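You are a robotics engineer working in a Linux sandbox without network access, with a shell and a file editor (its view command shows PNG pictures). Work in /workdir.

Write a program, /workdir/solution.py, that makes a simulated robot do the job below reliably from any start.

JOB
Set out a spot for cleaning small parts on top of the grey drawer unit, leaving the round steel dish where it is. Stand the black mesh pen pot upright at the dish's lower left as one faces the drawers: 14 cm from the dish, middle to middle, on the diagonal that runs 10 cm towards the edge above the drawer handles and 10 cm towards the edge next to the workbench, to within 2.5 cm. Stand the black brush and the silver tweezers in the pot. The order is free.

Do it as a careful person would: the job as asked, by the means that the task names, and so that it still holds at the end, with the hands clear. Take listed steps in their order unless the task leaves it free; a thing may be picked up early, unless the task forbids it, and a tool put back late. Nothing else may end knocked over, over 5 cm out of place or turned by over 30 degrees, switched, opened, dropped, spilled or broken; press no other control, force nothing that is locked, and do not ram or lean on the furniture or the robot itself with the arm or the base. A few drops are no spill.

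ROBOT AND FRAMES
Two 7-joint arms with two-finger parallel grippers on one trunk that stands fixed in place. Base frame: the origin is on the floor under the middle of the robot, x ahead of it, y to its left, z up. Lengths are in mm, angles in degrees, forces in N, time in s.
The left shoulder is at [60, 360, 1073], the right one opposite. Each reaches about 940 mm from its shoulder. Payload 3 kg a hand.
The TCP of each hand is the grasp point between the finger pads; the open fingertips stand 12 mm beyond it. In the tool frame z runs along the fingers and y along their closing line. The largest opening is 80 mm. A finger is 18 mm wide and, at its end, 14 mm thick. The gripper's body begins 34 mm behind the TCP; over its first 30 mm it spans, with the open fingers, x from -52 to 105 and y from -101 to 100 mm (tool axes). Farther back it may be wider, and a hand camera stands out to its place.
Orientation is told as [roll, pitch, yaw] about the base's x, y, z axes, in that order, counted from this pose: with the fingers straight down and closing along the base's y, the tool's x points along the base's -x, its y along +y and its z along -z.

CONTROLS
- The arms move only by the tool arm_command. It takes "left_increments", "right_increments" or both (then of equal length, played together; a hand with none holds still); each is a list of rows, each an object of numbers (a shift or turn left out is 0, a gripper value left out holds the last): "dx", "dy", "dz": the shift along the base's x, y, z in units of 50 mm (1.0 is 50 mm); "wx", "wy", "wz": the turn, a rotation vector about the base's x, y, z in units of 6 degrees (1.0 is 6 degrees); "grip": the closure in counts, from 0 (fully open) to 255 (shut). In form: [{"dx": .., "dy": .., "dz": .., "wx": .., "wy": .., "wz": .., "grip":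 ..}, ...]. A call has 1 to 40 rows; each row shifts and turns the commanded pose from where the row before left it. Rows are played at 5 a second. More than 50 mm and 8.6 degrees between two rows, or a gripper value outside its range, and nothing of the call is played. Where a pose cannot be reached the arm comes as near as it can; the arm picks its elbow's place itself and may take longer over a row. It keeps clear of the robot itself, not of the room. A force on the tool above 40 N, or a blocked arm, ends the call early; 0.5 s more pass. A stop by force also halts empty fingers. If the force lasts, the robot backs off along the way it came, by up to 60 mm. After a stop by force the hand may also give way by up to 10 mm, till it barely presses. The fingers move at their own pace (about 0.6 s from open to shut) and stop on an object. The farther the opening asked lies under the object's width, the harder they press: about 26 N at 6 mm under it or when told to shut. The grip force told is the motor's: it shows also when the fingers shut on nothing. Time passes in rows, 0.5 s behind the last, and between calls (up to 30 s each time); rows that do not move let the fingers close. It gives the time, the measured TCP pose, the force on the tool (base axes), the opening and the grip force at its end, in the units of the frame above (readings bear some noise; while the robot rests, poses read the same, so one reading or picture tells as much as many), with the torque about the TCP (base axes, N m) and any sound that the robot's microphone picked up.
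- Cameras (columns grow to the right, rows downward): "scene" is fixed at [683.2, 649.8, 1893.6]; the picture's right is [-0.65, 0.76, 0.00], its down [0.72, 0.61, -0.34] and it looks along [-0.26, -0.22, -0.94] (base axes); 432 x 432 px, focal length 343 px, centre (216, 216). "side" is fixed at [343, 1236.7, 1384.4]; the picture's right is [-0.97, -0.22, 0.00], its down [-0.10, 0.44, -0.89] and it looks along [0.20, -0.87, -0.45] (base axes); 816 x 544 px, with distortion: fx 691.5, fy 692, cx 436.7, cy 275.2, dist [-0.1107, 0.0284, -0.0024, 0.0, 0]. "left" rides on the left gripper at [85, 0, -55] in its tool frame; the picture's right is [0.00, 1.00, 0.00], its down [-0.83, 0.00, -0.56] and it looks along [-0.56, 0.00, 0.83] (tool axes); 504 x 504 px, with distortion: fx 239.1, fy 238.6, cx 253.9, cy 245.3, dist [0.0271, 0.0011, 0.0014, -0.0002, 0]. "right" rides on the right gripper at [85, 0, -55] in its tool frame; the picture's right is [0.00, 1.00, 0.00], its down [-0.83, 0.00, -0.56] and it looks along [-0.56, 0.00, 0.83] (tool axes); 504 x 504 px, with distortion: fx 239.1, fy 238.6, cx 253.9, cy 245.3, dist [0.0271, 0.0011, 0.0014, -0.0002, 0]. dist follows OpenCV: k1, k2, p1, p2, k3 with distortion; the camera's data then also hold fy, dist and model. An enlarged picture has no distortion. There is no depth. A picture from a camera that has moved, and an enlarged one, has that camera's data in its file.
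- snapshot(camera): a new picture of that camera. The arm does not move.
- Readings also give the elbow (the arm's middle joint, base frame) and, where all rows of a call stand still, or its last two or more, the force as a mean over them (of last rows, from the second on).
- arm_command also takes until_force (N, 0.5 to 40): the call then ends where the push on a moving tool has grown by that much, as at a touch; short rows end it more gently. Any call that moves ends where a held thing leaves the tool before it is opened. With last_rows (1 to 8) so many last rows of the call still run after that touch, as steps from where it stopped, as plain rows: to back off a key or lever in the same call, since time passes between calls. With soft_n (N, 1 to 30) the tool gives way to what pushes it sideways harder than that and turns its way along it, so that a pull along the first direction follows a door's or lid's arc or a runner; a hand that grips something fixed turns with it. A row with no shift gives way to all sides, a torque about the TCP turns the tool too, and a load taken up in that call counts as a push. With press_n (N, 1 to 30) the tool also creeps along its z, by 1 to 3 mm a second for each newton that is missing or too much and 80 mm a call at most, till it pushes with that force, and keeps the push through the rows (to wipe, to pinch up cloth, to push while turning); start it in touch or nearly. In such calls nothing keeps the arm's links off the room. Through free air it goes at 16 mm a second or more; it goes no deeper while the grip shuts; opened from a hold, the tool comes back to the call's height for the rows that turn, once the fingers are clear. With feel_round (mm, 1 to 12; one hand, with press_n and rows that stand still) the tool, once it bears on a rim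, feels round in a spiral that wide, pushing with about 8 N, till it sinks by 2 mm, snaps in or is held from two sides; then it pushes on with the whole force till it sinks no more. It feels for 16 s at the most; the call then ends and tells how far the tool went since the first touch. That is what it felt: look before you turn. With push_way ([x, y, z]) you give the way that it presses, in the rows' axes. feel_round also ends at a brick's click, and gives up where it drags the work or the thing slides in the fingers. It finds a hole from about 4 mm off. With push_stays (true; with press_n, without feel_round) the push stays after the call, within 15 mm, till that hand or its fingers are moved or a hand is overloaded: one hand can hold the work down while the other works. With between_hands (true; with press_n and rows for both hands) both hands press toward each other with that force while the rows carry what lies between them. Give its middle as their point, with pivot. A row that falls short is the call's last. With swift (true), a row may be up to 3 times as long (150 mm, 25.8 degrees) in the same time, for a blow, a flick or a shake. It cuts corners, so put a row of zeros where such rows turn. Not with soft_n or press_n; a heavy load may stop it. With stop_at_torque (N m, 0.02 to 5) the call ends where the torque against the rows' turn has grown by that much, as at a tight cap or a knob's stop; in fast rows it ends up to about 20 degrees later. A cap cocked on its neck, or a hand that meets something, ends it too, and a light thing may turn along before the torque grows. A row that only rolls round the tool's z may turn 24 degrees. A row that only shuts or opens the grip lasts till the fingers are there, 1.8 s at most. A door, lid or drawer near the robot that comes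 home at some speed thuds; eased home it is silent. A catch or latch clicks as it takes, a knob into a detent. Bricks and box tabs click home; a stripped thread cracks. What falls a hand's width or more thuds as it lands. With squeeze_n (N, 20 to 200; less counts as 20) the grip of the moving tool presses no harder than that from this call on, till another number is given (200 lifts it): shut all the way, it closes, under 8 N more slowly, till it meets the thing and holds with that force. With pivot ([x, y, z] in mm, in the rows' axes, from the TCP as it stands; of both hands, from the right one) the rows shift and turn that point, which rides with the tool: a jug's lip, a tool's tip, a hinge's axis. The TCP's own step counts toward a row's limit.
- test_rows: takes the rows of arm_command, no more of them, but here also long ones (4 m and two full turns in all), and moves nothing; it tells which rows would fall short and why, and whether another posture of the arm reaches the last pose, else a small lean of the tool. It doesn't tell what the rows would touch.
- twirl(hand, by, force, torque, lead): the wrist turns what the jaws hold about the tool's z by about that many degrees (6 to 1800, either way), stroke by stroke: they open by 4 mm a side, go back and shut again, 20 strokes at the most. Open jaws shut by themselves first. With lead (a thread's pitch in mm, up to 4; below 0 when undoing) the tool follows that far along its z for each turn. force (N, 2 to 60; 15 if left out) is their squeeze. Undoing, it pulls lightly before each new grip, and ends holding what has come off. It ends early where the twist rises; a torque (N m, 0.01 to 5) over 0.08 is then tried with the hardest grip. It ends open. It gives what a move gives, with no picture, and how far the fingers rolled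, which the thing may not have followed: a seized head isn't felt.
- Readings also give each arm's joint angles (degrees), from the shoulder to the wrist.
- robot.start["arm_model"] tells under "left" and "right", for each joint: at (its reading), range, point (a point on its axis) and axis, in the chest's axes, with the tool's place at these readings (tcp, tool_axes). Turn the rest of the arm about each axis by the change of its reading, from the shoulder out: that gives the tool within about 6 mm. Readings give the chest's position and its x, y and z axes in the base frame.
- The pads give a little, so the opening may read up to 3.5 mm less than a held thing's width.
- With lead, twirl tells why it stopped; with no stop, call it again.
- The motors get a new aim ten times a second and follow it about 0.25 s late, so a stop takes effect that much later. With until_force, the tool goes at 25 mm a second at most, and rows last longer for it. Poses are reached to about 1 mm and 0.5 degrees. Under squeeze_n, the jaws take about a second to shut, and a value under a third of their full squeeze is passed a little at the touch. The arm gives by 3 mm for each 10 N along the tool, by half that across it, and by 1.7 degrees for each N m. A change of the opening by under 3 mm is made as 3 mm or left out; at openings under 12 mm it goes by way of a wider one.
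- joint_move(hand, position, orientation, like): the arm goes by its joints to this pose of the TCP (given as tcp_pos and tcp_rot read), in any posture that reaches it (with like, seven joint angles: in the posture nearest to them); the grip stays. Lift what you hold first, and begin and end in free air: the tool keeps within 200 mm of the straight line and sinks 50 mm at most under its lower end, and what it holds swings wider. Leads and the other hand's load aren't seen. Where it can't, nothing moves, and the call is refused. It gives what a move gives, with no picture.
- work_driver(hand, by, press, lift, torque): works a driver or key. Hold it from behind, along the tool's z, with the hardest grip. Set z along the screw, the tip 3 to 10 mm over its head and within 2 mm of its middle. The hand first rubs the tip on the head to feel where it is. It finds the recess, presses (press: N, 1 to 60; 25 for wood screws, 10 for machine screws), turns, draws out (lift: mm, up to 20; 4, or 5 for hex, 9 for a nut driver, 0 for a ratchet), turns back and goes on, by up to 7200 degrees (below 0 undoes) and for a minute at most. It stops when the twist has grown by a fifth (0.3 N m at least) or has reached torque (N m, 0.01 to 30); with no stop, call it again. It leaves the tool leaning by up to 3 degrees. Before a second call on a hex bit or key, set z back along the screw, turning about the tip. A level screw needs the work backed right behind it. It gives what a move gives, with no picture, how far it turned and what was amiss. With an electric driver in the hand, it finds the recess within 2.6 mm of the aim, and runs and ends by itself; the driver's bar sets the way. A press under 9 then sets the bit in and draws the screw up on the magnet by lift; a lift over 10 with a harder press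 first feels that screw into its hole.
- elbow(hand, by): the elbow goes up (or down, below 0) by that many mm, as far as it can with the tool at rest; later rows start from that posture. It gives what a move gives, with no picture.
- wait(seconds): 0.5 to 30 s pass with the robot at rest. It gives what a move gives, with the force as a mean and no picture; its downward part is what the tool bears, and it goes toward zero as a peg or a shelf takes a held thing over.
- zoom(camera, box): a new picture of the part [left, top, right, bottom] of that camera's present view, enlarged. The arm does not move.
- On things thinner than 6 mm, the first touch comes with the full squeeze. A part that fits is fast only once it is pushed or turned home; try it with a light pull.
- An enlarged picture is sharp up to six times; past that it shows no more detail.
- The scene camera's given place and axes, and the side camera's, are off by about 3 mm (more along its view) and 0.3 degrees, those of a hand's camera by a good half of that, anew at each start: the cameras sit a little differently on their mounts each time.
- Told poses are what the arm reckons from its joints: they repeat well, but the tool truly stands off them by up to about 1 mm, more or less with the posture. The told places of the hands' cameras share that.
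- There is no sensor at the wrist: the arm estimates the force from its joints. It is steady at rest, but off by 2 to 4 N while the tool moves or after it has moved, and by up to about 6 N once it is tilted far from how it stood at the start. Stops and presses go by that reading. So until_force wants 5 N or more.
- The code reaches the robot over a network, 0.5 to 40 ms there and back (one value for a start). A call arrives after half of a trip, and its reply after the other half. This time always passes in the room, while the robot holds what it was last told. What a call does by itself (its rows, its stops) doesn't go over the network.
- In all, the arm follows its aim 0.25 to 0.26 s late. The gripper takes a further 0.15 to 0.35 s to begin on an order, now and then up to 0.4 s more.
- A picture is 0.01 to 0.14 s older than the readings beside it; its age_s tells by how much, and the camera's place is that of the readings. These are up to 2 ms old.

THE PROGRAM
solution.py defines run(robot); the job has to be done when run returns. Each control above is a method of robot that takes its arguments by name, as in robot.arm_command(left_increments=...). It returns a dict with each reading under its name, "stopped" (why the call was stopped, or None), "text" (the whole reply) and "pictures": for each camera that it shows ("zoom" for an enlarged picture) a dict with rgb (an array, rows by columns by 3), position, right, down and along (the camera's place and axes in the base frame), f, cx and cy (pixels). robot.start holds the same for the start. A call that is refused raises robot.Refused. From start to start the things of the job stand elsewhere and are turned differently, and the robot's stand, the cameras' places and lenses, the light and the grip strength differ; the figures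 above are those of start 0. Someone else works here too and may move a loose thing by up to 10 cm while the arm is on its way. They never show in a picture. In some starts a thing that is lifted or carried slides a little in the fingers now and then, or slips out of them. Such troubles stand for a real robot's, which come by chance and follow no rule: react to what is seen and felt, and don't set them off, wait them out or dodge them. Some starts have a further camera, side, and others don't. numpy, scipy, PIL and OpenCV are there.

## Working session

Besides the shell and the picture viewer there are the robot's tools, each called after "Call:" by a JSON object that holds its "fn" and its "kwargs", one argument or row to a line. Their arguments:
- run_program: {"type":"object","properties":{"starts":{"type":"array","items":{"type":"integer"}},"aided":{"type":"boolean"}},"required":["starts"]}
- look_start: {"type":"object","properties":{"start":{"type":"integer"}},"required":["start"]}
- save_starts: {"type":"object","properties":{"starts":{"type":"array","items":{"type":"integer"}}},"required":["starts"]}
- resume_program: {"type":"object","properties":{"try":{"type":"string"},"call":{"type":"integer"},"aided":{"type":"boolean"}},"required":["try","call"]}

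Start 0 reads:
time: 0.0
left_tcp_pos: [322.4, 409.3, 1132.8]
left_tcp_rot: [0.0, 0.0, -0.1]
left_ft_force: [0.0, 0.0, 0.0]
left_torque: [0.0, 0.0, 0.0]
left_opening: 80.0
left_grip_force: 0.1
left_joint angles: [-5.9, -55.6, -3.5, 154.7, -2.9, 80.8, -7.5]
left_elbow: [-153.1, 343.1, 1320.0]
right_tcp_pos: [477.3, 86.9, 1113.9]
right_tcp_rot: [0.0, 0.0, 0.0]
right_ft_force: [0.0, 0.0, 0.0]
right_torque: [0.0, 0.0, 0.0]
right_opening: 80.0
right_grip_force: 0.0
right_joint angles: [42.3, 9.6, 5.0, 99.8, -0.9, 70.6, 47.6]
right_elbow: [153.9, -265.0, 1370.9]
chest position: [-0.1, -0.0, 1073.1]
chest axes: [[1.0, -0.0004, 0.0], [0.0004, 1.0, 0.0], [0.0, 0.0, 1.0]]
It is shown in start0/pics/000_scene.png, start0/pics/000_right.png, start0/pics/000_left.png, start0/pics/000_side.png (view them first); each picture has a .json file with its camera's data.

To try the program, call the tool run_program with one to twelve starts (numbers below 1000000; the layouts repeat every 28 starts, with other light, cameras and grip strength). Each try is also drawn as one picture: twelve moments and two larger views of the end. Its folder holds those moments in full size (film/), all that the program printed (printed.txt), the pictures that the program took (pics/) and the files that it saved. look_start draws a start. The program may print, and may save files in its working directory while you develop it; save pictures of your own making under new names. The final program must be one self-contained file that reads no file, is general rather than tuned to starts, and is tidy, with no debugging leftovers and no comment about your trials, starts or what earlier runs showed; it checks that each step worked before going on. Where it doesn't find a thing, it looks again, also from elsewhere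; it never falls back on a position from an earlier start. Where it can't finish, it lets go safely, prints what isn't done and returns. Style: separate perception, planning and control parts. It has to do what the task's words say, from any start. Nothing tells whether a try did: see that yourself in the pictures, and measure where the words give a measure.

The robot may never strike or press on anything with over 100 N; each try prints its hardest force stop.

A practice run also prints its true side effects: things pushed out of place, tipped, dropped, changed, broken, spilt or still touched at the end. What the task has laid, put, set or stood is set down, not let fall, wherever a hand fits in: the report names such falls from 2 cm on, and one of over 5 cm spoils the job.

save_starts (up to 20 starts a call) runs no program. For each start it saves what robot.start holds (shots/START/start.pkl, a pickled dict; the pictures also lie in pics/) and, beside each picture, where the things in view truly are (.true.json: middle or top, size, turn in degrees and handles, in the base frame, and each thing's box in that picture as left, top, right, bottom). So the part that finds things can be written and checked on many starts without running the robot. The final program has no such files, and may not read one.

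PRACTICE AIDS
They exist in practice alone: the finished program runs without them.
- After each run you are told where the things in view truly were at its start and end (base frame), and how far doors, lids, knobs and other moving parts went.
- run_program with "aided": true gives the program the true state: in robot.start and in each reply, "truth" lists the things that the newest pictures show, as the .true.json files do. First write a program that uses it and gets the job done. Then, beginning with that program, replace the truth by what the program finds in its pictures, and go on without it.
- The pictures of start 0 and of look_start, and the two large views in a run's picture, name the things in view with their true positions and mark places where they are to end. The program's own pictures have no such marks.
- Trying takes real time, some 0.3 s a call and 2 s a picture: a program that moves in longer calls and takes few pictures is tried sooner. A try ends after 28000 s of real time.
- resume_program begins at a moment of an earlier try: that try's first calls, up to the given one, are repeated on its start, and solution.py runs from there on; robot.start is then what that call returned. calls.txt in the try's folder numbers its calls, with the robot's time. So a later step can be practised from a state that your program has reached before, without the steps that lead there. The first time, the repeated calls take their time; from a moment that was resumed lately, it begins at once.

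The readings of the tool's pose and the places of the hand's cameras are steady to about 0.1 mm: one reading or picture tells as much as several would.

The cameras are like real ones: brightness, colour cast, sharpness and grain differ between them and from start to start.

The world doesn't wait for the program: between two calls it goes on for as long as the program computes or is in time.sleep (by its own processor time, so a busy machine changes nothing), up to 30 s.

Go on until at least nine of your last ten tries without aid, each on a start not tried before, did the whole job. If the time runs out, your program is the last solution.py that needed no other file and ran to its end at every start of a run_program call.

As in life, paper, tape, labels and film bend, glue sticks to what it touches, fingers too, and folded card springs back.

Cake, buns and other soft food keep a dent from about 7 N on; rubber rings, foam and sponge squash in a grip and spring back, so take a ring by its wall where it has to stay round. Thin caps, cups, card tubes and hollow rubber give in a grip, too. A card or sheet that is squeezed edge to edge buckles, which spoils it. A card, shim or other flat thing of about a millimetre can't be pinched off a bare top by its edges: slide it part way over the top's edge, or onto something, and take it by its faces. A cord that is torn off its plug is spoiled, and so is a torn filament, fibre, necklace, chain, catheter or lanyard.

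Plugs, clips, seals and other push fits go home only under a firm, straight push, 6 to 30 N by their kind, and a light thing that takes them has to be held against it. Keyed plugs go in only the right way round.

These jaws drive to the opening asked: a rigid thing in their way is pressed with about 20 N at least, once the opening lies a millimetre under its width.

```bash
cd /workdir; ls -laR . | head -100; cat start0/pics/*.json
```

```text
.:
total 16
drwxr-xr-x  4 agent agent 4096 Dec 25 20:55 .
drwxr-xr-x 22 root  root  4096 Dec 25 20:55 ..
drwxr-xr-x  2 agent agent 4096 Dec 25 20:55 pics
drwxr-xr-x  3 agent agent 4096 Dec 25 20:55 start0

./pics:
total 8
drwxr-xr-x 2 agent agent 4096 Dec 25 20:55 .
drwxr-xr-x 4 agent agent 4096 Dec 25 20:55 ..

./start0:
total 12
drwxr-xr-x 3 agent agent 4096 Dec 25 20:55 .
drwxr-xr-x 4 agent agent 4096 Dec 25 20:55 ..
drwxr-xr-x 2 agent agent 4096 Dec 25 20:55 pics

./start0/pics:
total 1424
drwxr-xr-x 2 agent agent   4096 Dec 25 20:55 .
drwxr-xr-x 3 agent agent   4096 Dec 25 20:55 ..
-rw-r--r-- 1 agent agent    272 Jan  1  1970 000_left.json
-rw-r--r-- 1 agent agent 262704 Jan  1  1970 000_left.png
-rw-r--r-- 1 agent agent    269 Jan  1  1970 000_right.json
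-rw-r--r-- 1 agent agent 318394 Jan  1  1970 000_right.png
-rw-r--r-- 1 agent agent    196 Jan  1  1970 000_scene.json
-rw-r--r-- 1 agent agent 243938 Jan  1  1970 000_scene.png
-rw-r--r-- 1 agent agent    274 Jan  1  1970 000_side.json
-rw-r--r-- 1 agent agent 599795 Jan  1  1970 000_side.png
{"position": [237.5, 409.5, 1187.3], "right": [0.001, 1.0, -0.0008], "down": [0.8267, -0.0003, 0.5626], "along": [0.5626, -0.0013, -0.8267], "f": 239.1, "cx": 253.9, "cy": 245.3, "fy": 238.6, "dist": [0.0271, 0.0011, 0.0014, -0.0002, 0], "model": "radial", "age_s": 0.019}{"position": [392.3, 87.1, 1169.2], "right": [0.0003, 1.0, -0.0004], "down": [0.8266, -0.0, 0.5628], "along": [0.5628, -0.0005, -0.8266], "f": 239.1, "cx": 253.9, "cy": 245.3, "fy": 238.6, "dist": [0.0271, 0.0011, 0.0014, -0.0002, 0], "model": "radial", "age_s": 0.047}{"position": [683.2, 649.8, 1893.6], "right": [-0.6458, 0.7635, 0.0], "down": [0.7173, 0.6068, -0.3426], "along": [-0.2616, -0.2213, -0.9395], "f": 343.0, "cx": 216.0, "cy": 216.0, "age_s": 0.022}{"position": [343.0, 1236.7, 1384.4], "right": [-0.9746, -0.2242, 0.0], "down": [-0.1019, 0.4429, -0.8908], "along": [0.1997, -0.8681, -0.4545], "f": 691.5, "cx": 436.7, "cy": 275.2, "fy": 692.0, "dist": [-0.1107, 0.0284, -0.0024, 0.0, 0], "model": "radial", "age_s": 0.039}
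```

View /workdir/start0/pics/000_scene.png

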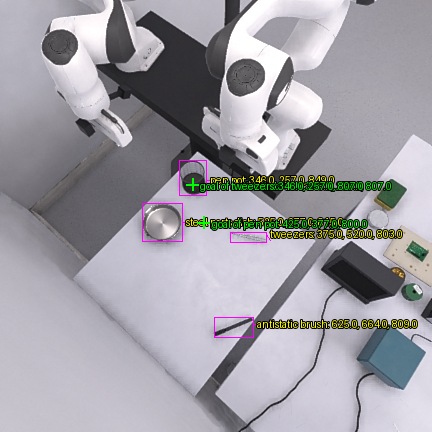

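View /workdir/start0/pics/000_right.png

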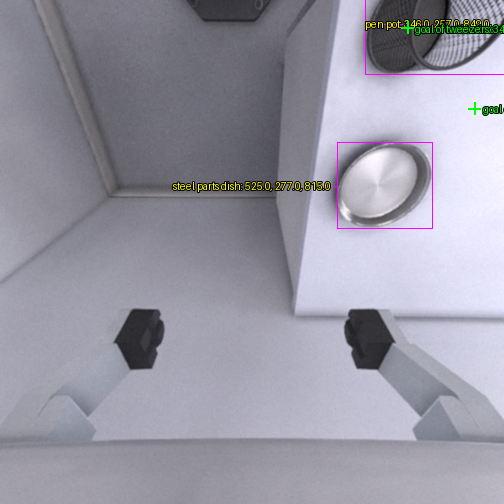

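View /workdir/start0/pics/000_left.png

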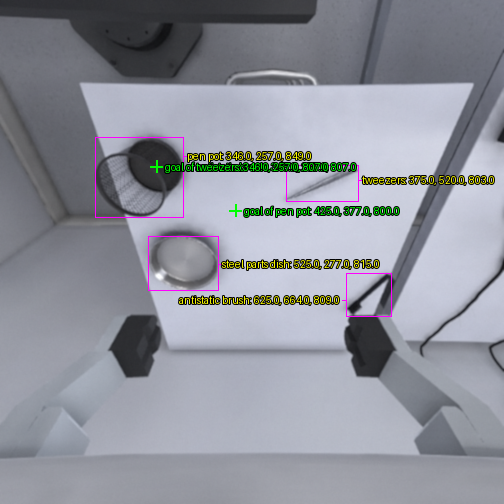

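View /workdir/start0/pics/000_side.png

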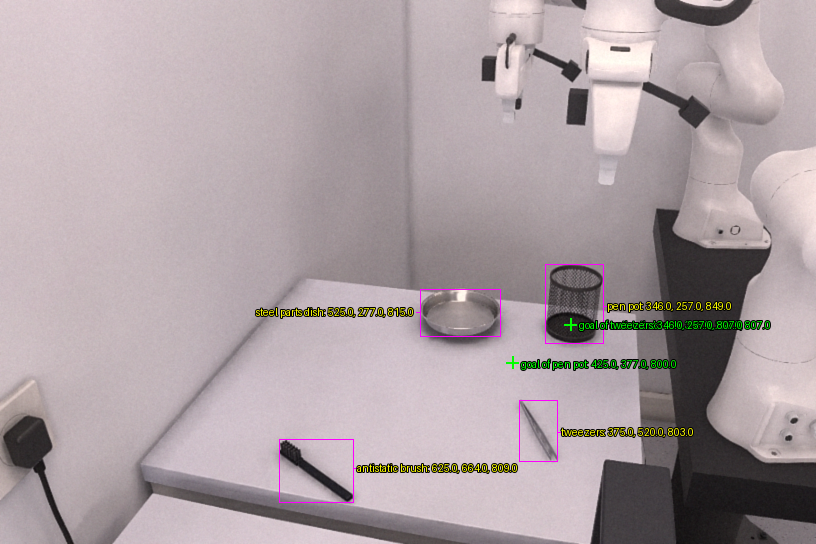

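Call:
{"fn": "save_starts", "kwargs": {
  "starts": [0,1,2,3,4,5,6,7,8,9,10,11,12,13,14,15,16,17,18,19]
}}

```text
shots/0: start.pkl, pics/000_scene.true.json, pics/000_right.true.json, pics/000_left.true.json, pics/000_side.true.json
shots/1: start.pkl, pics/000_scene.true.json, pics/000_right.true.json, pics/000_left.true.json, pics/000_side.true.json
shots/2: start.pkl, pics/000_scene.true.json, pics/000_right.true.json, pics/000_left.true.json, pics/000_side.true.json
shots/3: start.pkl, pics/000_scene.true.json, pics/000_right.true.json, pics/000_left.true.json, pics/000_side.true.json
shots/4: start.pkl, pics/000_scene.true.json, pics/000_right.true.json, pics/000_left.true.json, pics/000_side.true.json
shots/5: start.pkl, pics/000_scene.true.json, pics/000_right.true.json, pics/000_left.true.json, pics/000_side.true.json
shots/6: start.pkl, pics/000_scene.true.json, pics/000_right.true.json, pics/000_left.true.json, pics/000_side.true.json
shots/7: start.pkl, pics/000_scene.true.json, pics/000_right.true.json, pics/000_left.true.json, pics/000_side.true.json
shots/8: start.pkl, pics/000_scene.true.json, pics/000_right.true.json, pics/000_left.true.json, pics/000_side.true.json
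shots/9: start.pkl, pics/000_scene.true.json, pics/000_right.true.json, pics/000_left.true.json, pics/000_side.true.json
shots/10: start.pkl, pics/000_scene.true.json, pics/000_right.true.json, pics/000_left.true.json, pics/000_side.true.json
shots/11: start.pkl, pics/000_scene.true.json, pics/000_right.true.json, pics/000_left.true.json, pics/000_side.true.json
shots/12: start.pkl, pics/000_scene.true.json, pics/000_right.true.json, pics/000_left.true.json, pics/000_side.true.json
shots/13: start.pkl, pics/000_scene.true.json, pics/000_right.true.json, pics/000_left.true.json, pics/000_side.true.json
shots/14: start.pkl, pics/000_scene.true.json, pics/000_right.true.json, pics/000_left.true.json, pics/000_side.true.json
shots/15: start.pkl, pics/000_scene.true.json, pics/000_right.true.json, pics/000_left.true.json, pics/000_side.true.json
shots/16: start.pkl, pics/000_scene.true.json, pics/000_right.true.json, pics/000_left.true.json, pics/000_side.true.json
shots/17: start.pkl, pics/000_scene.true.json, pics/000_right.true.json, pics/000_left.true.json, pics/000_side.true.json
shots/18: start.pkl, pics/000_scene.true.json, pics/000_right.true.json, pics/000_left.true.json, pics/000_side.true.json
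shots/19: start.pkl, pics/000_scene.true.json, pics/000_right.true.json, pics/000_left.true.json, pics/000_side.true.json
```

```bash
cd /workdir; ls shots shots/0 shots/0/pics; cat shots/0/pics/*.true.json; python3 -V; python3 -c "import cv2,scipy,numpy;print(cv2.__version__,scipy.__version__,numpy.__version__)"; nproc; free -g; pip list 2>/dev/null
```

```text
shots:
0
1
10
11
12
13
14
15
16
17
18
19
2
3
4
5
6
7
8
9

shots/0:
pics
start.pkl

shots/0/pics:
000_left.json
000_left.png
000_left.true.json
000_right.json
000_right.png
000_right.true.json
000_scene.json
000_scene.png
000_scene.true.json
000_side.json
000_side.png
000_side.true.json
{"time_s": 0.0, "things": [{"name": "pen pot", "centre": [346.0, 257.0, 849.0], "size": [80.0, 80.0, 98.0], "yaw": 73.0, "tilt": 0, "foot_top_z": [800.0, 898.0], "box": [95, 137, 183, 217]}, {"name": "top of the drawer unit", "top": [540.0, 440.0, 800.0], "size": [560.0, 480.0], "yaw": 180.0}, {"name": "antistatic brush", "centre": [625.0, 664.0, 809.0], "size": [126.0, 13.0, 19.0], "yaw": -28.0, "tilt": 0, "foot_top_z": [800.0, 819.0], "box": [346, 273, 391, 316]}, {"name": "tweezers", "centre": [375.0, 520.0, 803.0], "size": [120.0, 10.0, 6.0], "yaw": 117.0, "tilt": 0, "foot_top_z": [800.0, 806.0], "box": [286, 165, 358, 201]}, {"name": "steel parts dish", "centre": [525.0, 277.0, 815.0], "size": [130.0, 127.0, 30.0], "yaw": 180.0, "tilt": 0, "foot_top_z": [800.0, 830.0], "box": [148, 236, 218, 290]}]}{"time_s": 0.0, "things": [{"name": "pen pot", "centre": [346.0, 257.0, 849.0], "size": [80.0, 80.0, 98.0], "yaw": 73.0, "tilt": 0, "foot_top_z": [800.0, 898.0], "box": [365, -22, 522, 74]}, {"name": "top of the drawer unit", "top": [540.0, 440.0, 800.0], "size": [560.0, 480.0], "yaw": 180.0}, {"name": "antistatic brush", "centre":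 [625.0, 664.0, 809.0], "size": [126.0, 13.0, 19.0], "yaw": -28.0, "tilt": 0, "foot_top_z": [800.0, 819.0]}, {"name": "tweezers", "centre": [375.0, 520.0, 803.0], "size": [120.0, 10.0, 6.0], "yaw": 117.0, "tilt": 0, "foot_top_z": [800.0, 806.0]}, {"name": "steel parts dish", "centre": [525.0, 277.0, 815.0], "size": [130.0, 127.0, 30.0], "yaw": 180.0, "tilt": 0, "foot_top_z": [800.0, 830.0], "box": [337, 142, 432, 228]}]}{"time_s": 0.0, "things": [{"name": "pen pot", "centre": [346.0, 257.0, 849.0], "size": [80.0, 80.0, 98.0], "yaw": 73.0, "tilt": 0, "foot_top_z": [800.0, 898.0], "box": [179, 160, 206, 195]}, {"name": "top of the drawer unit", "top": [540.0, 440.0, 800.0], "size": [560.0, 480.0], "yaw": 180.0}, {"name": "antistatic brush", "centre": [625.0, 664.0, 809.0], "size": [126.0, 13.0, 19.0], "yaw": -28.0, "tilt": 0, "foot_top_z": [800.0, 819.0], "box": [214, 317, 253, 337]}, {"name": "tweezers", "centre": [375.0, 520.0, 803.0], "size": [120.0, 10.0, 6.0], "yaw": 117.0, "tilt": 0, "foot_top_z": [800.0, 806.0], "box": [230, 232, 266, 242]}, {"name": "steel parts dish", "centre": [525.0, 277.0, 815.0], "size": [130.0, 127.0, 30.0], "yaw": 180.0, "tilt": 0, "foot_top_z": [800.0, 830.0], "box": [142, 203, 182, 241]}]}{"time_s": 0.0, "things": [{"name": "pen pot", "centre": [346.0, 257.0, 849.0], "size": [80.0, 80.0, 98.0], "yaw": 73.0, "tilt": 0, "foot_top_z": [800.0, 898.0], "box": [545, 264, 603, 343]}, {"name": "top of the drawer unit", "top": [540.0, 440.0, 800.0], "size": [560.0, 480.0], "yaw": 180.0}, {"name": "antistatic brush", "centre": [625.0, 664.0, 809.0], "size": [126.0, 13.0, 19.0], "yaw": -28.0, "tilt": 0, "foot_top_z": [800.0, 819.0], "box": [279, 439, 353, 502]}, {"name": "tweezers", "centre": [375.0, 520.0, 803.0], "size": [120.0, 10.0, 6.0], "yaw":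 117.0, "tilt": 0, "foot_top_z": [800.0, 806.0], "box": [519, 400, 557, 461]}, {"name": "steel parts dish", "centre": [525.0, 277.0, 815.0], "size": [130.0, 127.0, 30.0], "yaw": 180.0, "tilt": 0, "foot_top_z": [800.0, 830.0], "box": [420, 289, 500, 336]}]}Python 3.13.15
4.12.0 1.16.1 2.3.5
2
               total        used        free      shared  buff/cache   available
Mem:               3           0           3           0           0           3
Swap:              0           0           0
```

```bash
cd /workdir; cat > summ.py <<'E'
import json,glob,pickle,sys
import numpy as np
for s in sorted(int(p.split('/')[1]) for p in glob.glob('shots/*')):
    st=pickle.load(open(f'shots/{s}/start.pkl','rb'))
    th={}
    for f in glob.glob(f'shots/{s}/pics/*.true.json'):
        for t in json.load(open(f))['things']: th[t['name']]=t
    print('==',s,list(st['pictures']), 'L',st['left_tcp_pos'],st['left_tcp_rot'],'R',st['right_tcp_pos'],st['right_tcp_rot'],'chest',st['chest position'])
    print('    scene',st['pictures']['scene']['position'],st['pictures']['scene']['f'],st['pictures']['scene']['rgb'].shape)
    for k in sorted(th):
        t=th[k]; print('   ',k,t.get('centre',t.get('top')),t['size'],t['yaw'],t.get('tilt'), {a:b for a,b in t.items() if a not in('name','centre','top','size','yaw','tilt','box','foot_top_z')})
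E
python3 summ.py; python3 -c "
import pickle,pprint
st=pickle.load(open('shots/0/start.pkl','rb'))
for k,v in st.items():
    if k=='pictures':
        for c,p in v.items(): print(c,{a:(b if a!='rgb' else b.shape) for a,b in p.items()})
    else: print(k,':',v)
"
```

```text
== 0 ['scene', 'right', 'left', 'side'] L [322.4, 409.3, 1132.8] [0.0, 0.0, -0.1] R [477.3, 86.9, 1113.9] [0.0, 0.0, 0.0] chest [-0.1, -0.0, 1073.1]
    scene [ 683.2  649.8 1893.6] 343.0 (432, 432, 3)
    antistatic brush [625.0, 664.0, 809.0] [126.0, 13.0, 19.0] -28.0 0 {}
    pen pot [346.0, 257.0, 849.0] [80.0, 80.0, 98.0] 73.0 0 {}
    steel parts dish [525.0, 277.0, 815.0] [130.0, 127.0, 30.0] 180.0 0 {}
    top of the drawer unit [540.0, 440.0, 800.0] [560.0, 480.0] 180.0 None {}
    tweezers [375.0, 520.0, 803.0] [120.0, 10.0, 6.0] 117.0 0 {}
== 1 ['scene', 'right', 'left', 'side'] L [613.7, 252.4, 1214.4] [0.1, 0.1, 0.1] R [507.0, -209.0, 1162.2] [0.0, 0.0, 0.0] chest [0.1, 0.1, 1073.1]
    scene [ 827.   107.4 2295.8] 593.5 (432, 432, 3)
    antistatic brush [878.0, 19.0, 809.0] [126.0, 13.0, 19.0] 154.0 0 {}
stopped : None
text : time: 0.0
left_tcp_pos: [322.4, 409.3, 1132.8]
left_tcp_rot: [0.0, 0.0, -0.1]
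left_ft_force: [0.0, 0.0, 0.0]
left_torque: [0.0, 0.0, 0.0]
left_opening: 80.0
left_grip_force: 0.1
left_joint angles: [-5.9, -55.6, -3.5, 154.7, -2.9, 80.8, -7.5]
left_elbow: [-153.1, 343.1, 1320.0]
right_tcp_pos: [477.3, 86.9, 1113.9]
right_tcp_rot: [0.0, 0.0, 0.0]
right_ft_force: [0.0, 0.0, 0.0]
right_torque: [0.0, 0.0, 0.0]
right_opening: 80.0
right_grip_force: 0.0
right_joint angles: [42.3, 9.6, 5.0, 99.8, -0.9, 70.6, 47.6]
right_elbow: [153.9, -265.0, 1370.9]
chest position: [-0.1, -0.0, 1073.1]
chest axes: [[1.0, -0.0004, 0.0], [0.0004, 1.0, 0.0], [0.0, 0.0, 1.0]]
time : 0.0
left_tcp_pos : [322.4, 409.3, 1132.8]
left_tcp_rot : [0.0, 0.0, -0.1]
left_ft_force : [0.0, 0.0, 0.0]
left_torque : [0.0, 0.0, 0.0]
left_opening : 80.0
left_grip_force : 0.1
left_joint angles : [-5.9, -55.6, -3.5, 154.7, -2.9, 80.8, -7.5]
left_elbow : [-153.1, 343.1, 1320.0]
right_tcp_pos : [477.3, 86.9, 1113.9]
right_tcp_rot : [0.0, 0.0, 0.0]
right_ft_force : [0.0, 0.0, 0.0]
right_torque : [0.0, 0.0, 0.0]
right_opening : 80.0
right_grip_force : 0.0
right_joint angles : [42.3, 9.6, 5.0, 99.8, -0.9, 70.6, 47.6]
right_elbow : [153.9, -265.0, 1370.9]
chest position : [-0.1, -0.0, 1073.1]
chest axes : [[1.0, -0.0004, 0.0], [0.0004, 1.0, 0.0], [0.0, 0.0, 1.0]]
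scene {'position': array([ 683.2,  649.8, 1893.6]), 'right': array([-0.6458,  0.7635,  0.    ]), 'down': array([ 0.7173,  0.6068, -0.3426]), 'along': array([-0.2616, -0.2213, -0.9395]), 'f': 343.0, 'cx': 216.0, 'cy': 216.0, 'age_s': 0.022, 'rgb': (432, 432, 3)}
right {'position': array([ 392.3,   87.1, 1169.2]), 'right': array([ 3.e-04,  1.e+00, -4.e-04]), 'down': array([ 0.8266, -0.    ,  0.5628]), 'along': array([ 5.628e-01, -5.000e-04, -8.266e-01]), 'f': 239.1, 'cx': 253.9, 'cy': 245.3, 'fy': 238.6, 'dist': array([ 0.0271,  0.0011,  0.0014, -0.0002,  0.    ]), 'model': 'radial', 'age_s': 0.047, 'rgb': (504, 504, 3)}
left {'position': array([ 237.5,  409.5, 1187.3]), 'right': array([ 1.e-03,  1.e+00, -8.e-04]), 'down': array([ 8.267e-01, -3.000e-04,  5.626e-01]), 'along': array([ 0.5626, -0.0013, -0.8267]), 'f': 239.1, 'cx': 253.9, 'cy': 245.3, 'fy': 238.6, 'dist': array([ 0.0271,  0.0011,  0.0014, -0.0002,  0.    ]), 'model': 'radial', 'age_s': 0.019, 'rgb': (504, 504, 3)}
side {'position': array([ 343. , 1236.7, 1384.4]), 'right': array([-0.9746, -0.2242,  0.    ]), 'down': array([-0.1019,  0.4429, -0.8908]), 'along': array([ 0.1997, -0.8681, -0.4545]), 'f': 691.5, 'cx': 436.7, 'cy': 275.2, 'fy': 692.0, 'dist': array([-0.1107,  0.0284, -0.0024,  0.    ,  0.    ]), 'model': 'radial', 'age_s': 0.039, 'rgb': (544, 816, 3)}
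arm_model : {'left': {'at': [-5.9, -55.56, -3.53, 154.69, -2.94, 80.83, -7.47], 'range': [[-164.0, 164.0], [-99.0, 99.0], [-164.0, 164.0], [6.0, 174.0], [-164.0, 164.0], [-33.0, 179.0], [-209.0, 119.0]], 'point': [[60.0, 360.0, 0.0], [60.0, 360.0, 0.0], [-199.2, 333.2, 178.7], [-153.4, 343.1, 246.6], [235.0, 398.0, 266.8], [235.0, 398.0, 266.8], [322.2, 409.3, 159.8]], 'axis': [[0.0, 0.0, -1.0], [-0.1027, 0.9947, 0.0], [0.8203, 0.0847, -0.5656], [-0.1372, 0.9892, -0.0508], [-0.9789, -0.1276, 0.1594], [-0.1293, 0.9916, -0.0002], [0.0, 0.0002, 1.0]], 'slides': [False, False, False, False, False, False, False], 'tcp': [322.2, 409.3, 59.8], 'tool_axes': [[-1.0, 0.0008, 0.0], [0.0008, 1.0, -0.0002], [0.0, -0.0002, -1.0]]}, 'right': {'at': [42.34, 9.64, 5.0, 99.84, -0.89, 70.56, 47.59], 'range': [[-164.0, 164.0], [-99.0, 99.0], [-164.0, 164.0], [6.0, 174.0], [-164.0, 164.0], [-33.0, 179.0], [-209.0, 119.0]], 'point': [[60.0, -360.0, 0.0], [60.0, -360.0, 0.0], [99.1, -324.4, 311.5], [154.2, -264.5, 297.8], [418.0, 22.2, 247.8], [418.0, 22.2, 247.8], [477.3, 87.1, 140.8]], 'axis': [[0.0, 0.0, 1.0], [-0.6736, 0.7391, 0.0], [0.1238, 0.1128, 0.9859], [-0.7345, 0.6785, 0.0146], [0.6363, 0.696, -0.3328], [-0.7381, 0.6747, -0.0001], [0.0001, -0.0001, -1.0]], 'slides': [False, False, False, False, False, False, False], 'tcp': [477.3, 87.1, 40.8], 'tool_axes': [[-1.0, 0.0003, -0.0001], [0.0003, 1.0, -0.0001], [0.0001, -0.0001, -1.0]]}}Traceback (most recent call last):
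  File "/workdir/summ.py", line 11, in <module>
    t=th[k]; print('   ',k,t.get('centre',t.get('top')),t['size'],t['yaw'],t.get('tilt'), {a:b for a,b in t.items() if a not in('name','centre','top','size','yaw','tilt','box','foot_top_z')})
                                                        ~^^^^^^^^
KeyError: 'size'
```

```bash
cd /workdir; sed -i "s/t\['size'\],t\['yaw'\]/t.get('size'),t.get('yaw')/" summ.py; python3 summ.py
```

```text
== 0 ['scene', 'right', 'left', 'side'] L [322.4, 409.3, 1132.8] [0.0, 0.0, -0.1] R [477.3, 86.9, 1113.9] [0.0, 0.0, 0.0] chest [-0.1, -0.0, 1073.1]
    scene [ 683.2  649.8 1893.6] 343.0 (432, 432, 3)
    antistatic brush [625.0, 664.0, 809.0] [126.0, 13.0, 19.0] -28.0 0 {}
    pen pot [346.0, 257.0, 849.0] [80.0, 80.0, 98.0] 73.0 0 {}
    steel parts dish [525.0, 277.0, 815.0] [130.0, 127.0, 30.0] 180.0 0 {}
    top of the drawer unit [540.0, 440.0, 800.0] [560.0, 480.0] 180.0 None {}
    tweezers [375.0, 520.0, 803.0] [120.0, 10.0, 6.0] 117.0 0 {}
== 1 ['scene', 'right', 'left', 'side'] L [613.7, 252.4, 1214.4] [0.1, 0.1, 0.1] R [507.0, -209.0, 1162.2] [0.0, 0.0, 0.0] chest [0.1, 0.1, 1073.1]
    scene [ 827.   107.4 2295.8] 593.5 (432, 432, 3)
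    antistatic brush [878.0, 19.0, 809.0] [126.0, 13.0, 19.0] 154.0 0 {}
    extractor fan [830.0, 372.0, 896.0] None None None {'moves': 'turns', 'axis': [0.71, -0.71, 0.0], 'pivot': [830.0, 372.0, 896.0], 'now': -0.0, 'shut_open': [0.0, 360.0]}
    extractor key [764.0, 356.0, 828.0] None None None {'handles': [[764.0, 356.0, 830.0]], 'moves': 'slides', 'axis': [0.0, 0.0, -1.0], 'now': -0.0, 'shut_open': [0.0, 2.0]}
    fume extractor [827.0, 375.0, 890.0] [170.0, 84.0, 180.0] -135.0 0 {}
    pen pot [540.0, 28.0, 849.0] [80.0, 80.0, 98.0] 24.0 0 {}
    steel parts dish [684.0, -86.0, 815.0] [130.0, 127.0, 30.0] 135.0 0 {}
    top of the drawer unit [728.0, -106.0, 800.0] [560.0, 480.0] 135.0 None {}
    tweezers [501.0, -192.0, 803.0] [120.0, 10.0, 6.0] -45.0 0 {}
== 2 ['scene', 'right', 'left', 'side'] L [615.5, 45.0, 1171.9] [0.1, -0.1, 0.0] R [438.7, -330.5, 1196.7] [0.0, -0.1, 0.0] chest [0.1, -0.2, 1073.0]
    scene [ 931.5  -76.  1880.6] 365.7 (432, 432, 3)
    antistatic brush [777.0, -211.0, 809.0] [126.0, 13.0, 19.0] 91.0 0 {}
    pen pot [422.0, -165.0, 849.0] [80.0, 80.0, 98.0] 130.0 0 {}
    steel parts dish [643.0, -136.0, 815.0] [130.0, 127.0, 30.0] 135.0 0 {}
    top of the drawer unit [658.0, -106.0, 800.0] [560.0, 480.0] 135.0 None {}
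    tweezers [486.0, -260.0, 803.0] [120.0, 10.0, 6.0] -76.0 0 {}
== 3 ['scene', 'right', 'left', 'side'] L [567.6, 248.5, 1202.7] [0.0, 0.0, 0.0] R [522.0, -149.7, 1153.5] [0.0, 0.0, 0.0] chest [-0.1, 0.2, 1073.1]
    scene [ 551.   107.9 1962. ] 386.0 (432, 432, 3)
    antistatic brush [650.0, 137.0, 809.0] [126.0, 13.0, 19.0] -171.0 0 {}
    extractor fan [759.0, 372.0, 896.0] None None None {'moves': 'turns', 'axis': [0.71, -0.71, 0.0], 'pivot': [759.0, 372.0, 896.0], 'now': -0.0, 'shut_open': [0.0, 360.0]}
    extractor key [693.0, 356.0, 828.0] None None None {'handles': [[693.0, 356.0, 830.0]], 'moves': 'slides', 'axis': [0.0, 0.0, -1.0], 'now': -0.0, 'shut_open': [0.0, 2.0]}
    fume extractor [757.0, 375.0, 890.0] [170.0, 84.0, 180.0] -135.0 0 {}
    pen pot [407.0, -4.0, 849.0] [80.0, 80.0, 98.0] -140.0 0 {}
    steel parts dish [585.0, -144.0, 815.0] [130.0, 127.0, 30.0] 135.0 0 {}
    top of the drawer unit [658.0, -106.0, 800.0] [560.0, 480.0] 135.0 None {}
    tweezers [328.0, -68.0, 803.0] [120.0, 10.0, 6.0] 155.0 0 {}
== 4 ['scene', 'right', 'left', 'side'] L [481.4, 58.7, 1206.5] [0.0, 0.0, 0.0] R [469.4, -334.6, 1156.9] [0.0, 0.0, 0.0] chest [-0.0, 0.1, 1073.1]
    scene [ 517.6  -74.4 1934.9] 375.9 (432, 432, 3)
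    antistatic brush [748.0, 4.0, 809.0] [126.0, 13.0, 19.0] -139.0 0 {}
    pen pot [429.0, -224.0, 849.0] [80.0, 80.0, 98.0] -13.0 0 {}
    steel parts dish [670.0, -262.0, 815.0] [130.0, 127.0, 30.0] 135.0 0 {}
    top of the drawer unit [658.0, -177.0, 800.0] [560.0, 480.0] 135.0 None {}
    tweezers [645.0, 41.0, 803.0] [120.0, 10.0, 6.0] 170.0 0 {}
== 5 ['scene', 'right', 'left', 'side'] L [603.0, 282.4, 1142.2] [0.0, 0.0, 0.0] R [585.6, -254.7, 1109.9] [0.0, 0.0, 0.0] chest [-0.0, -0.0, 1073.1]
    scene [ 348.3   29.6 1885.9] 439.5 (432, 432, 3)
    alcohol pad tin [576.0, 506.0, 809.0] [68.0, 68.0, 18.0] -135.0 0 {}
    antistatic brush [713.0, 135.0, 809.0] [126.0, 13.0, 19.0] 156.0 0 {}
    brass wool tip cleaner [766.0, 514.0, 814.0] [56.0, 55.0, 28.0] 135.0 0 {}
    extractor fan [759.0, 372.0, 896.0] None None None {'moves': 'turns', 'axis': [0.71, -0.71, 0.0], 'pivot': [759.0, 372.0, 896.0], 'now': -0.0, 'shut_open': [0.0, 360.0]}
    extractor key [693.0, 356.0, 828.0] None None None {'handles': [[693.0, 356.0, 830.0]], 'moves': 'slides', 'axis': [0.0, 0.0, -1.0], 'now': -0.0, 'shut_open': [0.0, 2.0]}
    fume extractor [757.0, 375.0, 890.0] [170.0, 84.0, 180.0] -135.0 0 {}
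    pen pot [462.0, -34.0, 849.0] [80.0, 80.0, 98.0] -40.0 0 {}
    sponge [495.0, 566.0, 816.0] None None None {'corners': [[442.0, 576.0, 803.0], [506.0, 513.0, 803.0], [548.0, 555.0, 803.0], [484.0, 619.0, 829.0]], 'top_z': 832.0}
    steel parts dish [653.0, -181.0, 815.0] [130.0, 127.0, 30.0] 135.0 0 {}
    top of the drawer unit [658.0, -106.0, 800.0] [560.0, 480.0] 135.0 None {}
    tweezers [557.0, 84.0, 803.0] [120.0, 10.0, 6.0] 63.0 0 {}
== 6 ['scene', 'right', 'left', 'side'] L [578.4, 119.4, 1185.0] [0.0, 0.0, 0.0] R [573.7, -298.0, 1157.1] [0.0, 0.0, 0.0] chest [0.1, 0.0, 1072.9]
    scene [ 386.1  -84.6 1940.5] 464.1 (432, 432, 3)
    antistatic brush [836.0, -316.0, 809.0] [126.0, 13.0, 19.0] -98.0 0 {}
    extractor fan [795.0, 337.0, 896.0] None None None {'moves': 'turns', 'axis': [0.71, -0.71, 0.0], 'pivot': [795.0, 337.0, 896.0], 'now': -0.0, 'shut_open': [0.0, 360.0]}
    extractor key [728.0, 321.0, 828.0] None None None {'handles': [[728.0, 321.0, 830.0]], 'moves': 'slides', 'axis': [0.0, 0.0, -1.0], 'now': -0.0, 'shut_open': [0.0, 2.0]}
    fume extractor [792.0, 339.0, 890.0] [170.0, 84.0, 180.0] -135.0 0 {}
    pen pot [492.0, -112.0, 849.0] [80.0, 80.0, 98.0] 75.0 0 {}
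    steel parts dish [692.0, -187.0, 815.0] [130.0, 127.0, 30.0] 135.0 0 {}
    top of the drawer unit [693.0, -141.0, 800.0] [560.0, 480.0] 135.0 None {}
    tweezers [592.0, 143.0, 803.0] [120.0, 10.0, 6.0] -10.0 0 {}
== 7 ['scene', 'right', 'left', 'side'] L [643.4, 236.4, 1123.9] [0.1, 0.0, -0.2] R [628.6, -267.0, 1197.4] [0.0, 0.0, 0.0] chest [-0.0, 0.1, 1073.1]
    scene [ 455.6  146.6 1913.3] 382.0 (432, 432, 3)
    alcohol pad tin [541.0, 470.0, 809.0] [68.0, 68.0, 18.0] -135.0 0 {}
    antistatic brush [653.0, 68.0, 809.0] [126.0, 13.0, 19.0] -130.0 0 {}
    brass wool tip cleaner [730.0, 479.0, 814.0] [56.0, 55.0, 28.0] 135.0 0 {}
    extractor fan [724.0, 337.0, 896.0] None None None {'moves': 'turns', 'axis': [0.71, -0.71, 0.0], 'pivot': [724.0, 337.0, 896.0], 'now': -0.0, 'shut_open': [0.0, 360.0]}
    extractor key [658.0, 321.0, 828.0] None None None {'handles': [[658.0, 321.0, 830.0]], 'moves': 'slides', 'axis': [0.0, 0.0, -1.0], 'now': -0.0, 'shut_open': [0.0, 2.0]}
    fume extractor [721.0, 339.0, 890.0] [170.0, 84.0, 180.0] -135.0 0 {}
    pen pot [409.0, -105.0, 849.0] [80.0, 80.0, 98.0] -124.0 0 {}
    solder reel [785.0, 516.0, 813.0] [52.0, 52.0, 27.0] -155.0 0 {}
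    soldering station [953.0, 391.0, 845.0] [112.0, 133.0, 90.0] -135.0 0 {}
    station power key [911.0, 433.0, 824.0] None None None {'handles': [[909.0, 434.0, 824.0]], 'moves': 'slides', 'axis': [0.71, -0.71, 0.0], 'now': -0.0, 'shut_open': [0.0, 2.0]}
    steel parts dish [551.0, -200.0, 815.0] [130.0, 127.0, 30.0] 135.0 0 {}
    temperature dial [883.0, 417.0, 830.0] None None None {'handles': [[881.0, 419.0, 830.0]], 'moves': 'turns', 'axis': [0.71, -0.71, 0.0], 'pivot': [890.0, 409.0, 830.0], 'now': 0.0, 'shut_open': [0.0, 250.0]}
    top of the drawer unit [622.0, -141.0, 800.0] [560.0, 480.0] 135.0 None {}
    tweezers [457.0, 51.0, 803.0] [120.0, 10.0, 6.0] 63.0 0 {}
== 8 ['scene', 'right', 'left', 'side'] L [516.5, 119.7, 1184.3] [0.0, 0.0, 0.0] R [543.1, -428.6, 1151.3] [0.0, 0.1, 0.0] chest [0.3, -0.1, 1073.2]
    scene [ 578.5 -335.  1948.2] 412.5 (432, 432, 3)
    antistatic brush [745.0, -248.0, 809.0] [126.0, 13.0, 19.0] -145.0 0 {}
    pen pot [437.0, -171.0, 849.0] [80.0, 80.0, 98.0] -114.0 0 {}
    steel parts dish [681.0, -16.0, 815.0] [130.0, 127.0, 30.0] 135.0 0 {}
    top of the drawer unit [658.0, -106.0, 800.0] [560.0, 480.0] 135.0 None {}
    tweezers [388.0, -10.0, 803.0] [120.0, 10.0, 6.0] -76.0 0 {}
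== 9 ['scene', 'right', 'left', 'side'] L [334.7, 30.0, 1147.2] [0.0, 0.0, 0.0] R [420.7, -302.1, 1127.3] [0.0, 0.0, 0.0] chest [-0.1, -0.1, 1073.1]
    scene [ 677.2  -63.2 1978.2] 422.1 (432, 432, 3)
    antistatic brush [834.0, -244.0, 809.0] [126.0, 13.0, 19.0] -84.0 0 {}
    pen pot [421.0, -175.0, 849.0] [80.0, 80.0, 98.0] 117.0 0 {}
    steel parts dish [617.0, -115.0, 815.0] [130.0, 127.0, 30.0] 135.0 0 {}
    top of the drawer unit [658.0, -106.0, 800.0] [560.0, 480.0] 135.0 None {}
    tweezers [323.0, -79.0, 803.0] [120.0, 10.0, 6.0] -120.0 0 {}
== 10 ['scene', 'right', 'left', 'side'] L [503.4, 218.3, 1137.6] [0.0, 0.0, -0.1] R [538.1, -253.2, 1141.6] [0.0, 0.0, 0.0] chest [0.0, 0.1, 1072.9]
    scene [ 415.2  -47.8 1955.1] 424.7 (432, 432, 3)
    alcohol pad tin [576.0, 506.0, 809.0] [68.0, 68.0, 18.0] -135.0 0 {}
    antistatic brush [724.0, 75.0, 809.0] [126.0, 13.0, 19.0] -175.0 0 {}
    extractor fan [759.0, 372.0, 896.0] None None None {'moves': 'turns', 'axis': [0.71, -0.71, 0.0], 'pivot': [759.0, 372.0, 896.0], 'now': -0.0, 'shut_open': [0.0, 360.0]}
    extractor key [693.0, 356.0, 828.0] None None None {'handles': [[693.0, 356.0, 830.0]], 'moves': 'slides', 'axis': [0.0, 0.0, -1.0], 'now': -0.0, 'shut_open': [0.0, 2.0]}
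    fume extractor [757.0, 375.0, 890.0] [170.0, 84.0, 180.0] -135.0 0 {}
    pen pot [436.0, -88.0, 849.0] [80.0, 80.0, 98.0] 78.0 0 {}
    steel parts dish [601.0, -187.0, 815.0] [130.0, 127.0, 30.0] 135.0 0 {}
    top of the drawer unit [658.0, -106.0, 800.0] [560.0, 480.0] 135.0 None {}
    tweezers [439.0, 47.0, 803.0] [120.0, 10.0, 6.0] 121.0 0 {}
== 11 ['scene', 'right', 'left', 'side'] L [540.6, 208.3, 1141.1] [0.0, 0.0, 0.0] R [614.9, -214.5, 1173.4] [0.0, 0.0, 0.0] chest [0.1, -0.1, 1072.9]
    scene [ 551.9 -111.2 1982.5] 403.6 (432, 432, 3)
    antistatic brush [631.0, 50.0, 809.0] [126.0, 13.0, 19.0] -160.0 0 {}
    extractor fan [795.0, 408.0, 896.0] None None None {'moves': 'turns', 'axis': [0.71, -0.71, 0.0], 'pivot': [795.0, 407.0, 896.0], 'now': -0.0, 'shut_open': [0.0, 360.0]}
    extractor key [728.0, 392.0, 828.0] None None None {'handles': [[728.0, 392.0, 830.0]], 'moves': 'slides', 'axis': [0.0, 0.0, -1.0], 'now': -0.0, 'shut_open': [0.0, 2.0]}
    fume extractor [792.0, 410.0, 890.0] [170.0, 84.0, 180.0] -135.0 0 {}
    pen pot [471.0, -75.0, 849.0] [80.0, 80.0, 98.0] -91.0 0 {}
    steel parts dish [795.0, -100.0, 815.0] [130.0, 127.0, 30.0] 135.0 0 {}
    top of the drawer unit [693.0, -71.0, 800.0] [560.0, 480.0] 135.0 None {}
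    tweezers [369.0, 9.0, 803.0] [120.0, 10.0, 6.0] 36.0 0 {}
== 12 ['scene', 'right', 'left', 'side'] L [602.4, 113.3, 1217.3] [0.0, 0.0, 0.0] R [459.0, -363.7, 1199.6] [0.0, 0.0, 0.0] chest [-0.1, 0.1, 1073.1]
    scene [ 418.9 -111.9 1978.1] 475.0 (432, 432, 3)
    antistatic brush [872.0, -165.0, 809.0] [126.0, 13.0, 19.0] -24.0 0 {}
    extractor fan [759.0, 372.0, 896.0] None None None {'moves': 'turns', 'axis': [0.71, -0.71, 0.0], 'pivot': [759.0, 372.0, 896.0], 'now': -0.0, 'shut_open': [0.0, 360.0]}
    pen pot [438.0, -163.0, 849.0] [80.0, 80.0, 98.0] 168.0 0 {}
    top of the drawer unit [658.0, -106.0, 800.0] [560.0, 480.0] 135.0 None {}
    tweezers [321.0, -82.0, 803.0] [120.0, 10.0, 6.0] -98.0 0 {}
== 13 ['scene', 'right', 'left', 'side'] L [456.4, 238.8, 1183.6] [0.0, 0.0, 0.0] R [532.9, -199.9, 1163.7] [0.1, 0.0, -0.1] chest [-0.1, 0.0, 1073.0]
    scene [ 652.1   -7.6 1954.7] 387.8 (432, 432, 3)
    antistatic brush [700.0, 169.0, 809.0] [126.0, 13.0, 19.0] 129.0 0 {}
    extractor fan [759.0, 372.0, 896.0] None None None {'moves': 'turns', 'axis': [0.71, -0.71, 0.0], 'pivot': [759.0, 372.0, 896.0], 'now': -0.0, 'shut_open': [0.0, 360.0]}
    extractor key [693.0, 356.0, 828.0] None None None {'handles': [[693.0, 356.0, 830.0]], 'moves': 'slides', 'axis': [0.0, 0.0, -1.0], 'now': -0.0, 'shut_open': [0.0, 2.0]}
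    pen pot [466.0, -36.0, 849.0] [80.0, 80.0, 98.0] 139.0 0 {}
    steel parts dish [725.0, -104.0, 815.0] [130.0, 127.0, 30.0] 135.0 0 {}
    top of the drawer unit [658.0, -106.0, 800.0] [560.0, 480.0] 135.0 None {}
    tweezers [478.0, 110.0, 803.0] [120.0, 10.0, 6.0] 66.0 0 {}
== 14 ['scene', 'right', 'left', 'side'] L [582.6, 117.2, 1163.4] [0.0, 0.0, 0.0] R [463.3, -343.3, 1214.2] [-0.1, 0.1, -0.1] chest [0.2, -0.0, 1073.1]
    scene [ 343.6 -158.8 1934.2] 496.3 (432, 432, 3)
    antistatic brush [821.0, -121.0, 809.0] [126.0, 13.0, 19.0] 145.0 0 {}
    extractor key [728.0, 321.0, 828.0] None None None {'handles': [[728.0, 321.0, 830.0]], 'moves': 'slides', 'axis': [0.0, 0.0, -1.0], 'now': -0.0, 'shut_open': [0.0, 2.0]}
    fume extractor [792.0, 339.0, 890.0] [170.0, 84.0, 180.0] -135.0 0 {}
    pen pot [466.0, -200.0, 849.0] [80.0, 80.0, 98.0] -56.0 0 {}
    top of the drawer unit [693.0, -141.0, 800.0] [560.0, 480.0] 135.0 None {}
    tweezers [467.0, -50.0, 803.0] [120.0, 10.0, 6.0] 59.0 0 {}
== 15 ['scene', 'right', 'left', 'side'] L [597.0, 163.8, 1214.7] [0.0, 0.0, 0.0] R [534.4, -245.6, 1206.7] [0.0, 0.0, 0.0] chest [0.0, -0.1, 1073.0]
    scene [ 742.9  -14.7 1959.2] 391.0 (432, 432, 3)
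    antistatic brush [771.0, 92.0, 809.0] [126.0, 13.0, 19.0] 115.0 0 {}
    extractor fan [759.0, 372.0, 896.0] None None None {'moves': 'turns', 'axis': [0.71, -0.71, 0.0], 'pivot': [759.0, 372.0, 896.0], 'now': -0.0, 'shut_open': [0.0, 360.0]}
    extractor key [693.0, 356.0, 828.0] None None None {'handles': [[693.0, 356.0, 830.0]], 'moves': 'slides', 'axis': [0.0, 0.0, -1.0], 'now': -0.0, 'shut_open': [0.0, 2.0]}
    fume extractor [757.0, 375.0, 890.0] [170.0, 84.0, 180.0] -135.0 0 {}
    pen pot [477.0, -156.0, 849.0] [80.0, 80.0, 98.0] 117.0 0 {}
    steel parts dish [677.0, -94.0, 815.0] [130.0, 127.0, 30.0] 135.0 0 {}
    top of the drawer unit [658.0, -106.0, 800.0] [560.0, 480.0] 135.0 None {}
    tweezers [435.0, 63.0, 803.0] [120.0, 10.0, 6.0] -5.0 0 {}
== 16 ['scene', 'right', 'left', 'side'] L [528.0, 149.1, 1215.7] [0.0, 0.0, 0.0] R [532.5, -439.5, 1202.8] [0.0, 0.0, 0.0] chest [0.0, 0.2, 1073.1]
    scene [ 490.1 -251.6 1966.8] 399.7 (432, 432, 3)
    antistatic brush [771.0, -192.0, 809.0] [126.0, 13.0, 19.0] -23.0 0 {}
    extractor fan [724.0, 337.0, 896.0] None None None {'moves': 'turns', 'axis': [0.71, -0.71, 0.0], 'pivot': [724.0, 337.0, 896.0], 'now': -0.0, 'shut_open': [0.0, 360.0]}
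    extractor key [658.0, 321.0, 828.0] None None None {'handles': [[658.0, 321.0, 830.0]], 'moves': 'slides', 'axis': [0.0, 0.0, -1.0], 'now': -0.0, 'shut_open': [0.0, 2.0]}
    fume extractor [721.0, 339.0, 890.0] [170.0, 84.0, 180.0] -135.0 0 {}
    pen pot [394.0, -42.0, 849.0] [80.0, 80.0, 98.0] -65.0 0 {}
    steel parts dish [637.0, -262.0, 815.0] [130.0, 127.0, 30.0] 135.0 0 {}
    top of the drawer unit [622.0, -141.0, 800.0] [560.0, 480.0] 135.0 None {}
    tweezers [329.0, -147.0, 803.0] [120.0, 10.0, 6.0] -48.0 0 {}
== 17 ['scene', 'right', 'left', 'side'] L [586.4, 209.3, 1111.5] [0.0, 0.0, 0.0] R [544.0, -174.0, 1148.1] [0.0, 0.0, -0.1] chest [-0.1, -0.1, 1073.1]
    scene [ 793.5 -115.3 1935.6] 368.8 (432, 432, 3)
    alcohol pad tin [612.0, 541.0, 809.0] [68.0, 68.0, 18.0] -135.0 0 {}
    antistatic brush [831.0, -181.0, 809.0] [126.0, 13.0, 19.0] -153.0 0 {}
    extractor key [728.0, 392.0, 828.0] None None None {'handles': [[728.0, 392.0, 830.0]], 'moves': 'slides', 'axis': [0.0, 0.0, -1.0], 'now': -0.0, 'shut_open': [0.0, 2.0]}
    fume extractor [792.0, 410.0, 890.0] [170.0, 84.0, 180.0] -135.0 0 {}
    pen pot [494.0, 99.0, 849.0] [80.0, 80.0, 98.0] 36.0 0 {}
    steel parts dish [699.0, -80.0, 815.0] [130.0, 127.0, 30.0] 135.0 0 {}
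    top of the drawer unit [693.0, -71.0, 800.0] [560.0, 480.0] 135.0 None {}
    tweezers [529.0, -41.0, 803.0] [120.0, 10.0, 6.0] 16.0 0 {}
== 18 ['scene', 'right', 'left', 'side'] L [496.9, 129.6, 1124.9] [0.0, 0.0, 0.0] R [554.4, -368.2, 1149.8] [0.0, 0.0, 0.0] chest [-0.1, 0.1, 1072.9]
    scene [ 738.3  -93.6 1935.9] 348.5 (432, 432, 3)
    antistatic brush [793.0, -101.0, 809.0] [126.0, 13.0, 19.0] 99.0 0 {}
    extractor fan [724.0, 337.0, 896.0] None None None {'moves': 'turns', 'axis': [0.71, -0.71, 0.0], 'pivot': [724.0, 337.0, 896.0], 'now': -0.0, 'shut_open': [0.0, 360.0]}
    extractor key [658.0, 321.0, 828.0] None None None {'handles': [[658.0, 321.0, 830.0]], 'moves': 'slides', 'axis': [0.0, 0.0, -1.0], 'now': -0.0, 'shut_open': [0.0, 2.0]}
    fume extractor [721.0, 339.0, 890.0] [170.0, 84.0, 180.0] -135.0 0 {}
    pen pot [351.0, -175.0, 849.0] [80.0, 80.0, 98.0] -171.0 0 {}
    steel parts dish [598.0, -269.0, 815.0] [130.0, 127.0, 30.0] 135.0 0 {}
    top of the drawer unit [622.0, -141.0, 800.0] [560.0, 480.0] 135.0 None {}
    tweezers [518.0, -6.0, 803.0] [120.0, 10.0, 6.0] 29.0 0 {}
== 19 ['scene', 'right', 'left', 'side'] L [600.2, 169.4, 1189.8] [0.0, 0.1, 0.2] R [500.8, -230.9, 1137.4] [0.0, 0.0, 0.0] chest [0.1, -0.2, 1073.0]
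    scene [ 309.8  -48.2 1942.5] 370.8 (432, 432, 3)
    antistatic brush [852.0, -100.0, 809.0] [126.0, 13.0, 19.0] -53.0 0 {}
    extractor fan [759.0, 372.0, 896.0] None None None {'moves': 'turns', 'axis': [0.71, -0.71, 0.0], 'pivot': [759.0, 372.0, 896.0], 'now': -0.0, 'shut_open': [0.0, 360.0]}
    extractor key [693.0, 356.0, 828.0] None None None {'handles': [[693.0, 356.0, 830.0]], 'moves': 'slides', 'axis': [0.0, 0.0, -1.0], 'now': -0.0, 'shut_open': [0.0, 2.0]}
    fume extractor [757.0, 375.0, 890.0] [170.0, 84.0, 180.0] -135.0 0 {}
    pen pot [346.0, -78.0, 849.0] [80.0, 80.0, 98.0] -143.0 0 {}
    steel parts dish [677.0, -92.0, 815.0] [130.0, 127.0, 30.0] 135.0 0 {}
    top of the drawer unit [658.0, -106.0, 800.0] [560.0, 480.0] 135.0 None {}
    tweezers [441.0, -33.0, 803.0] [120.0, 10.0, 6.0] -28.0 0 {}
```

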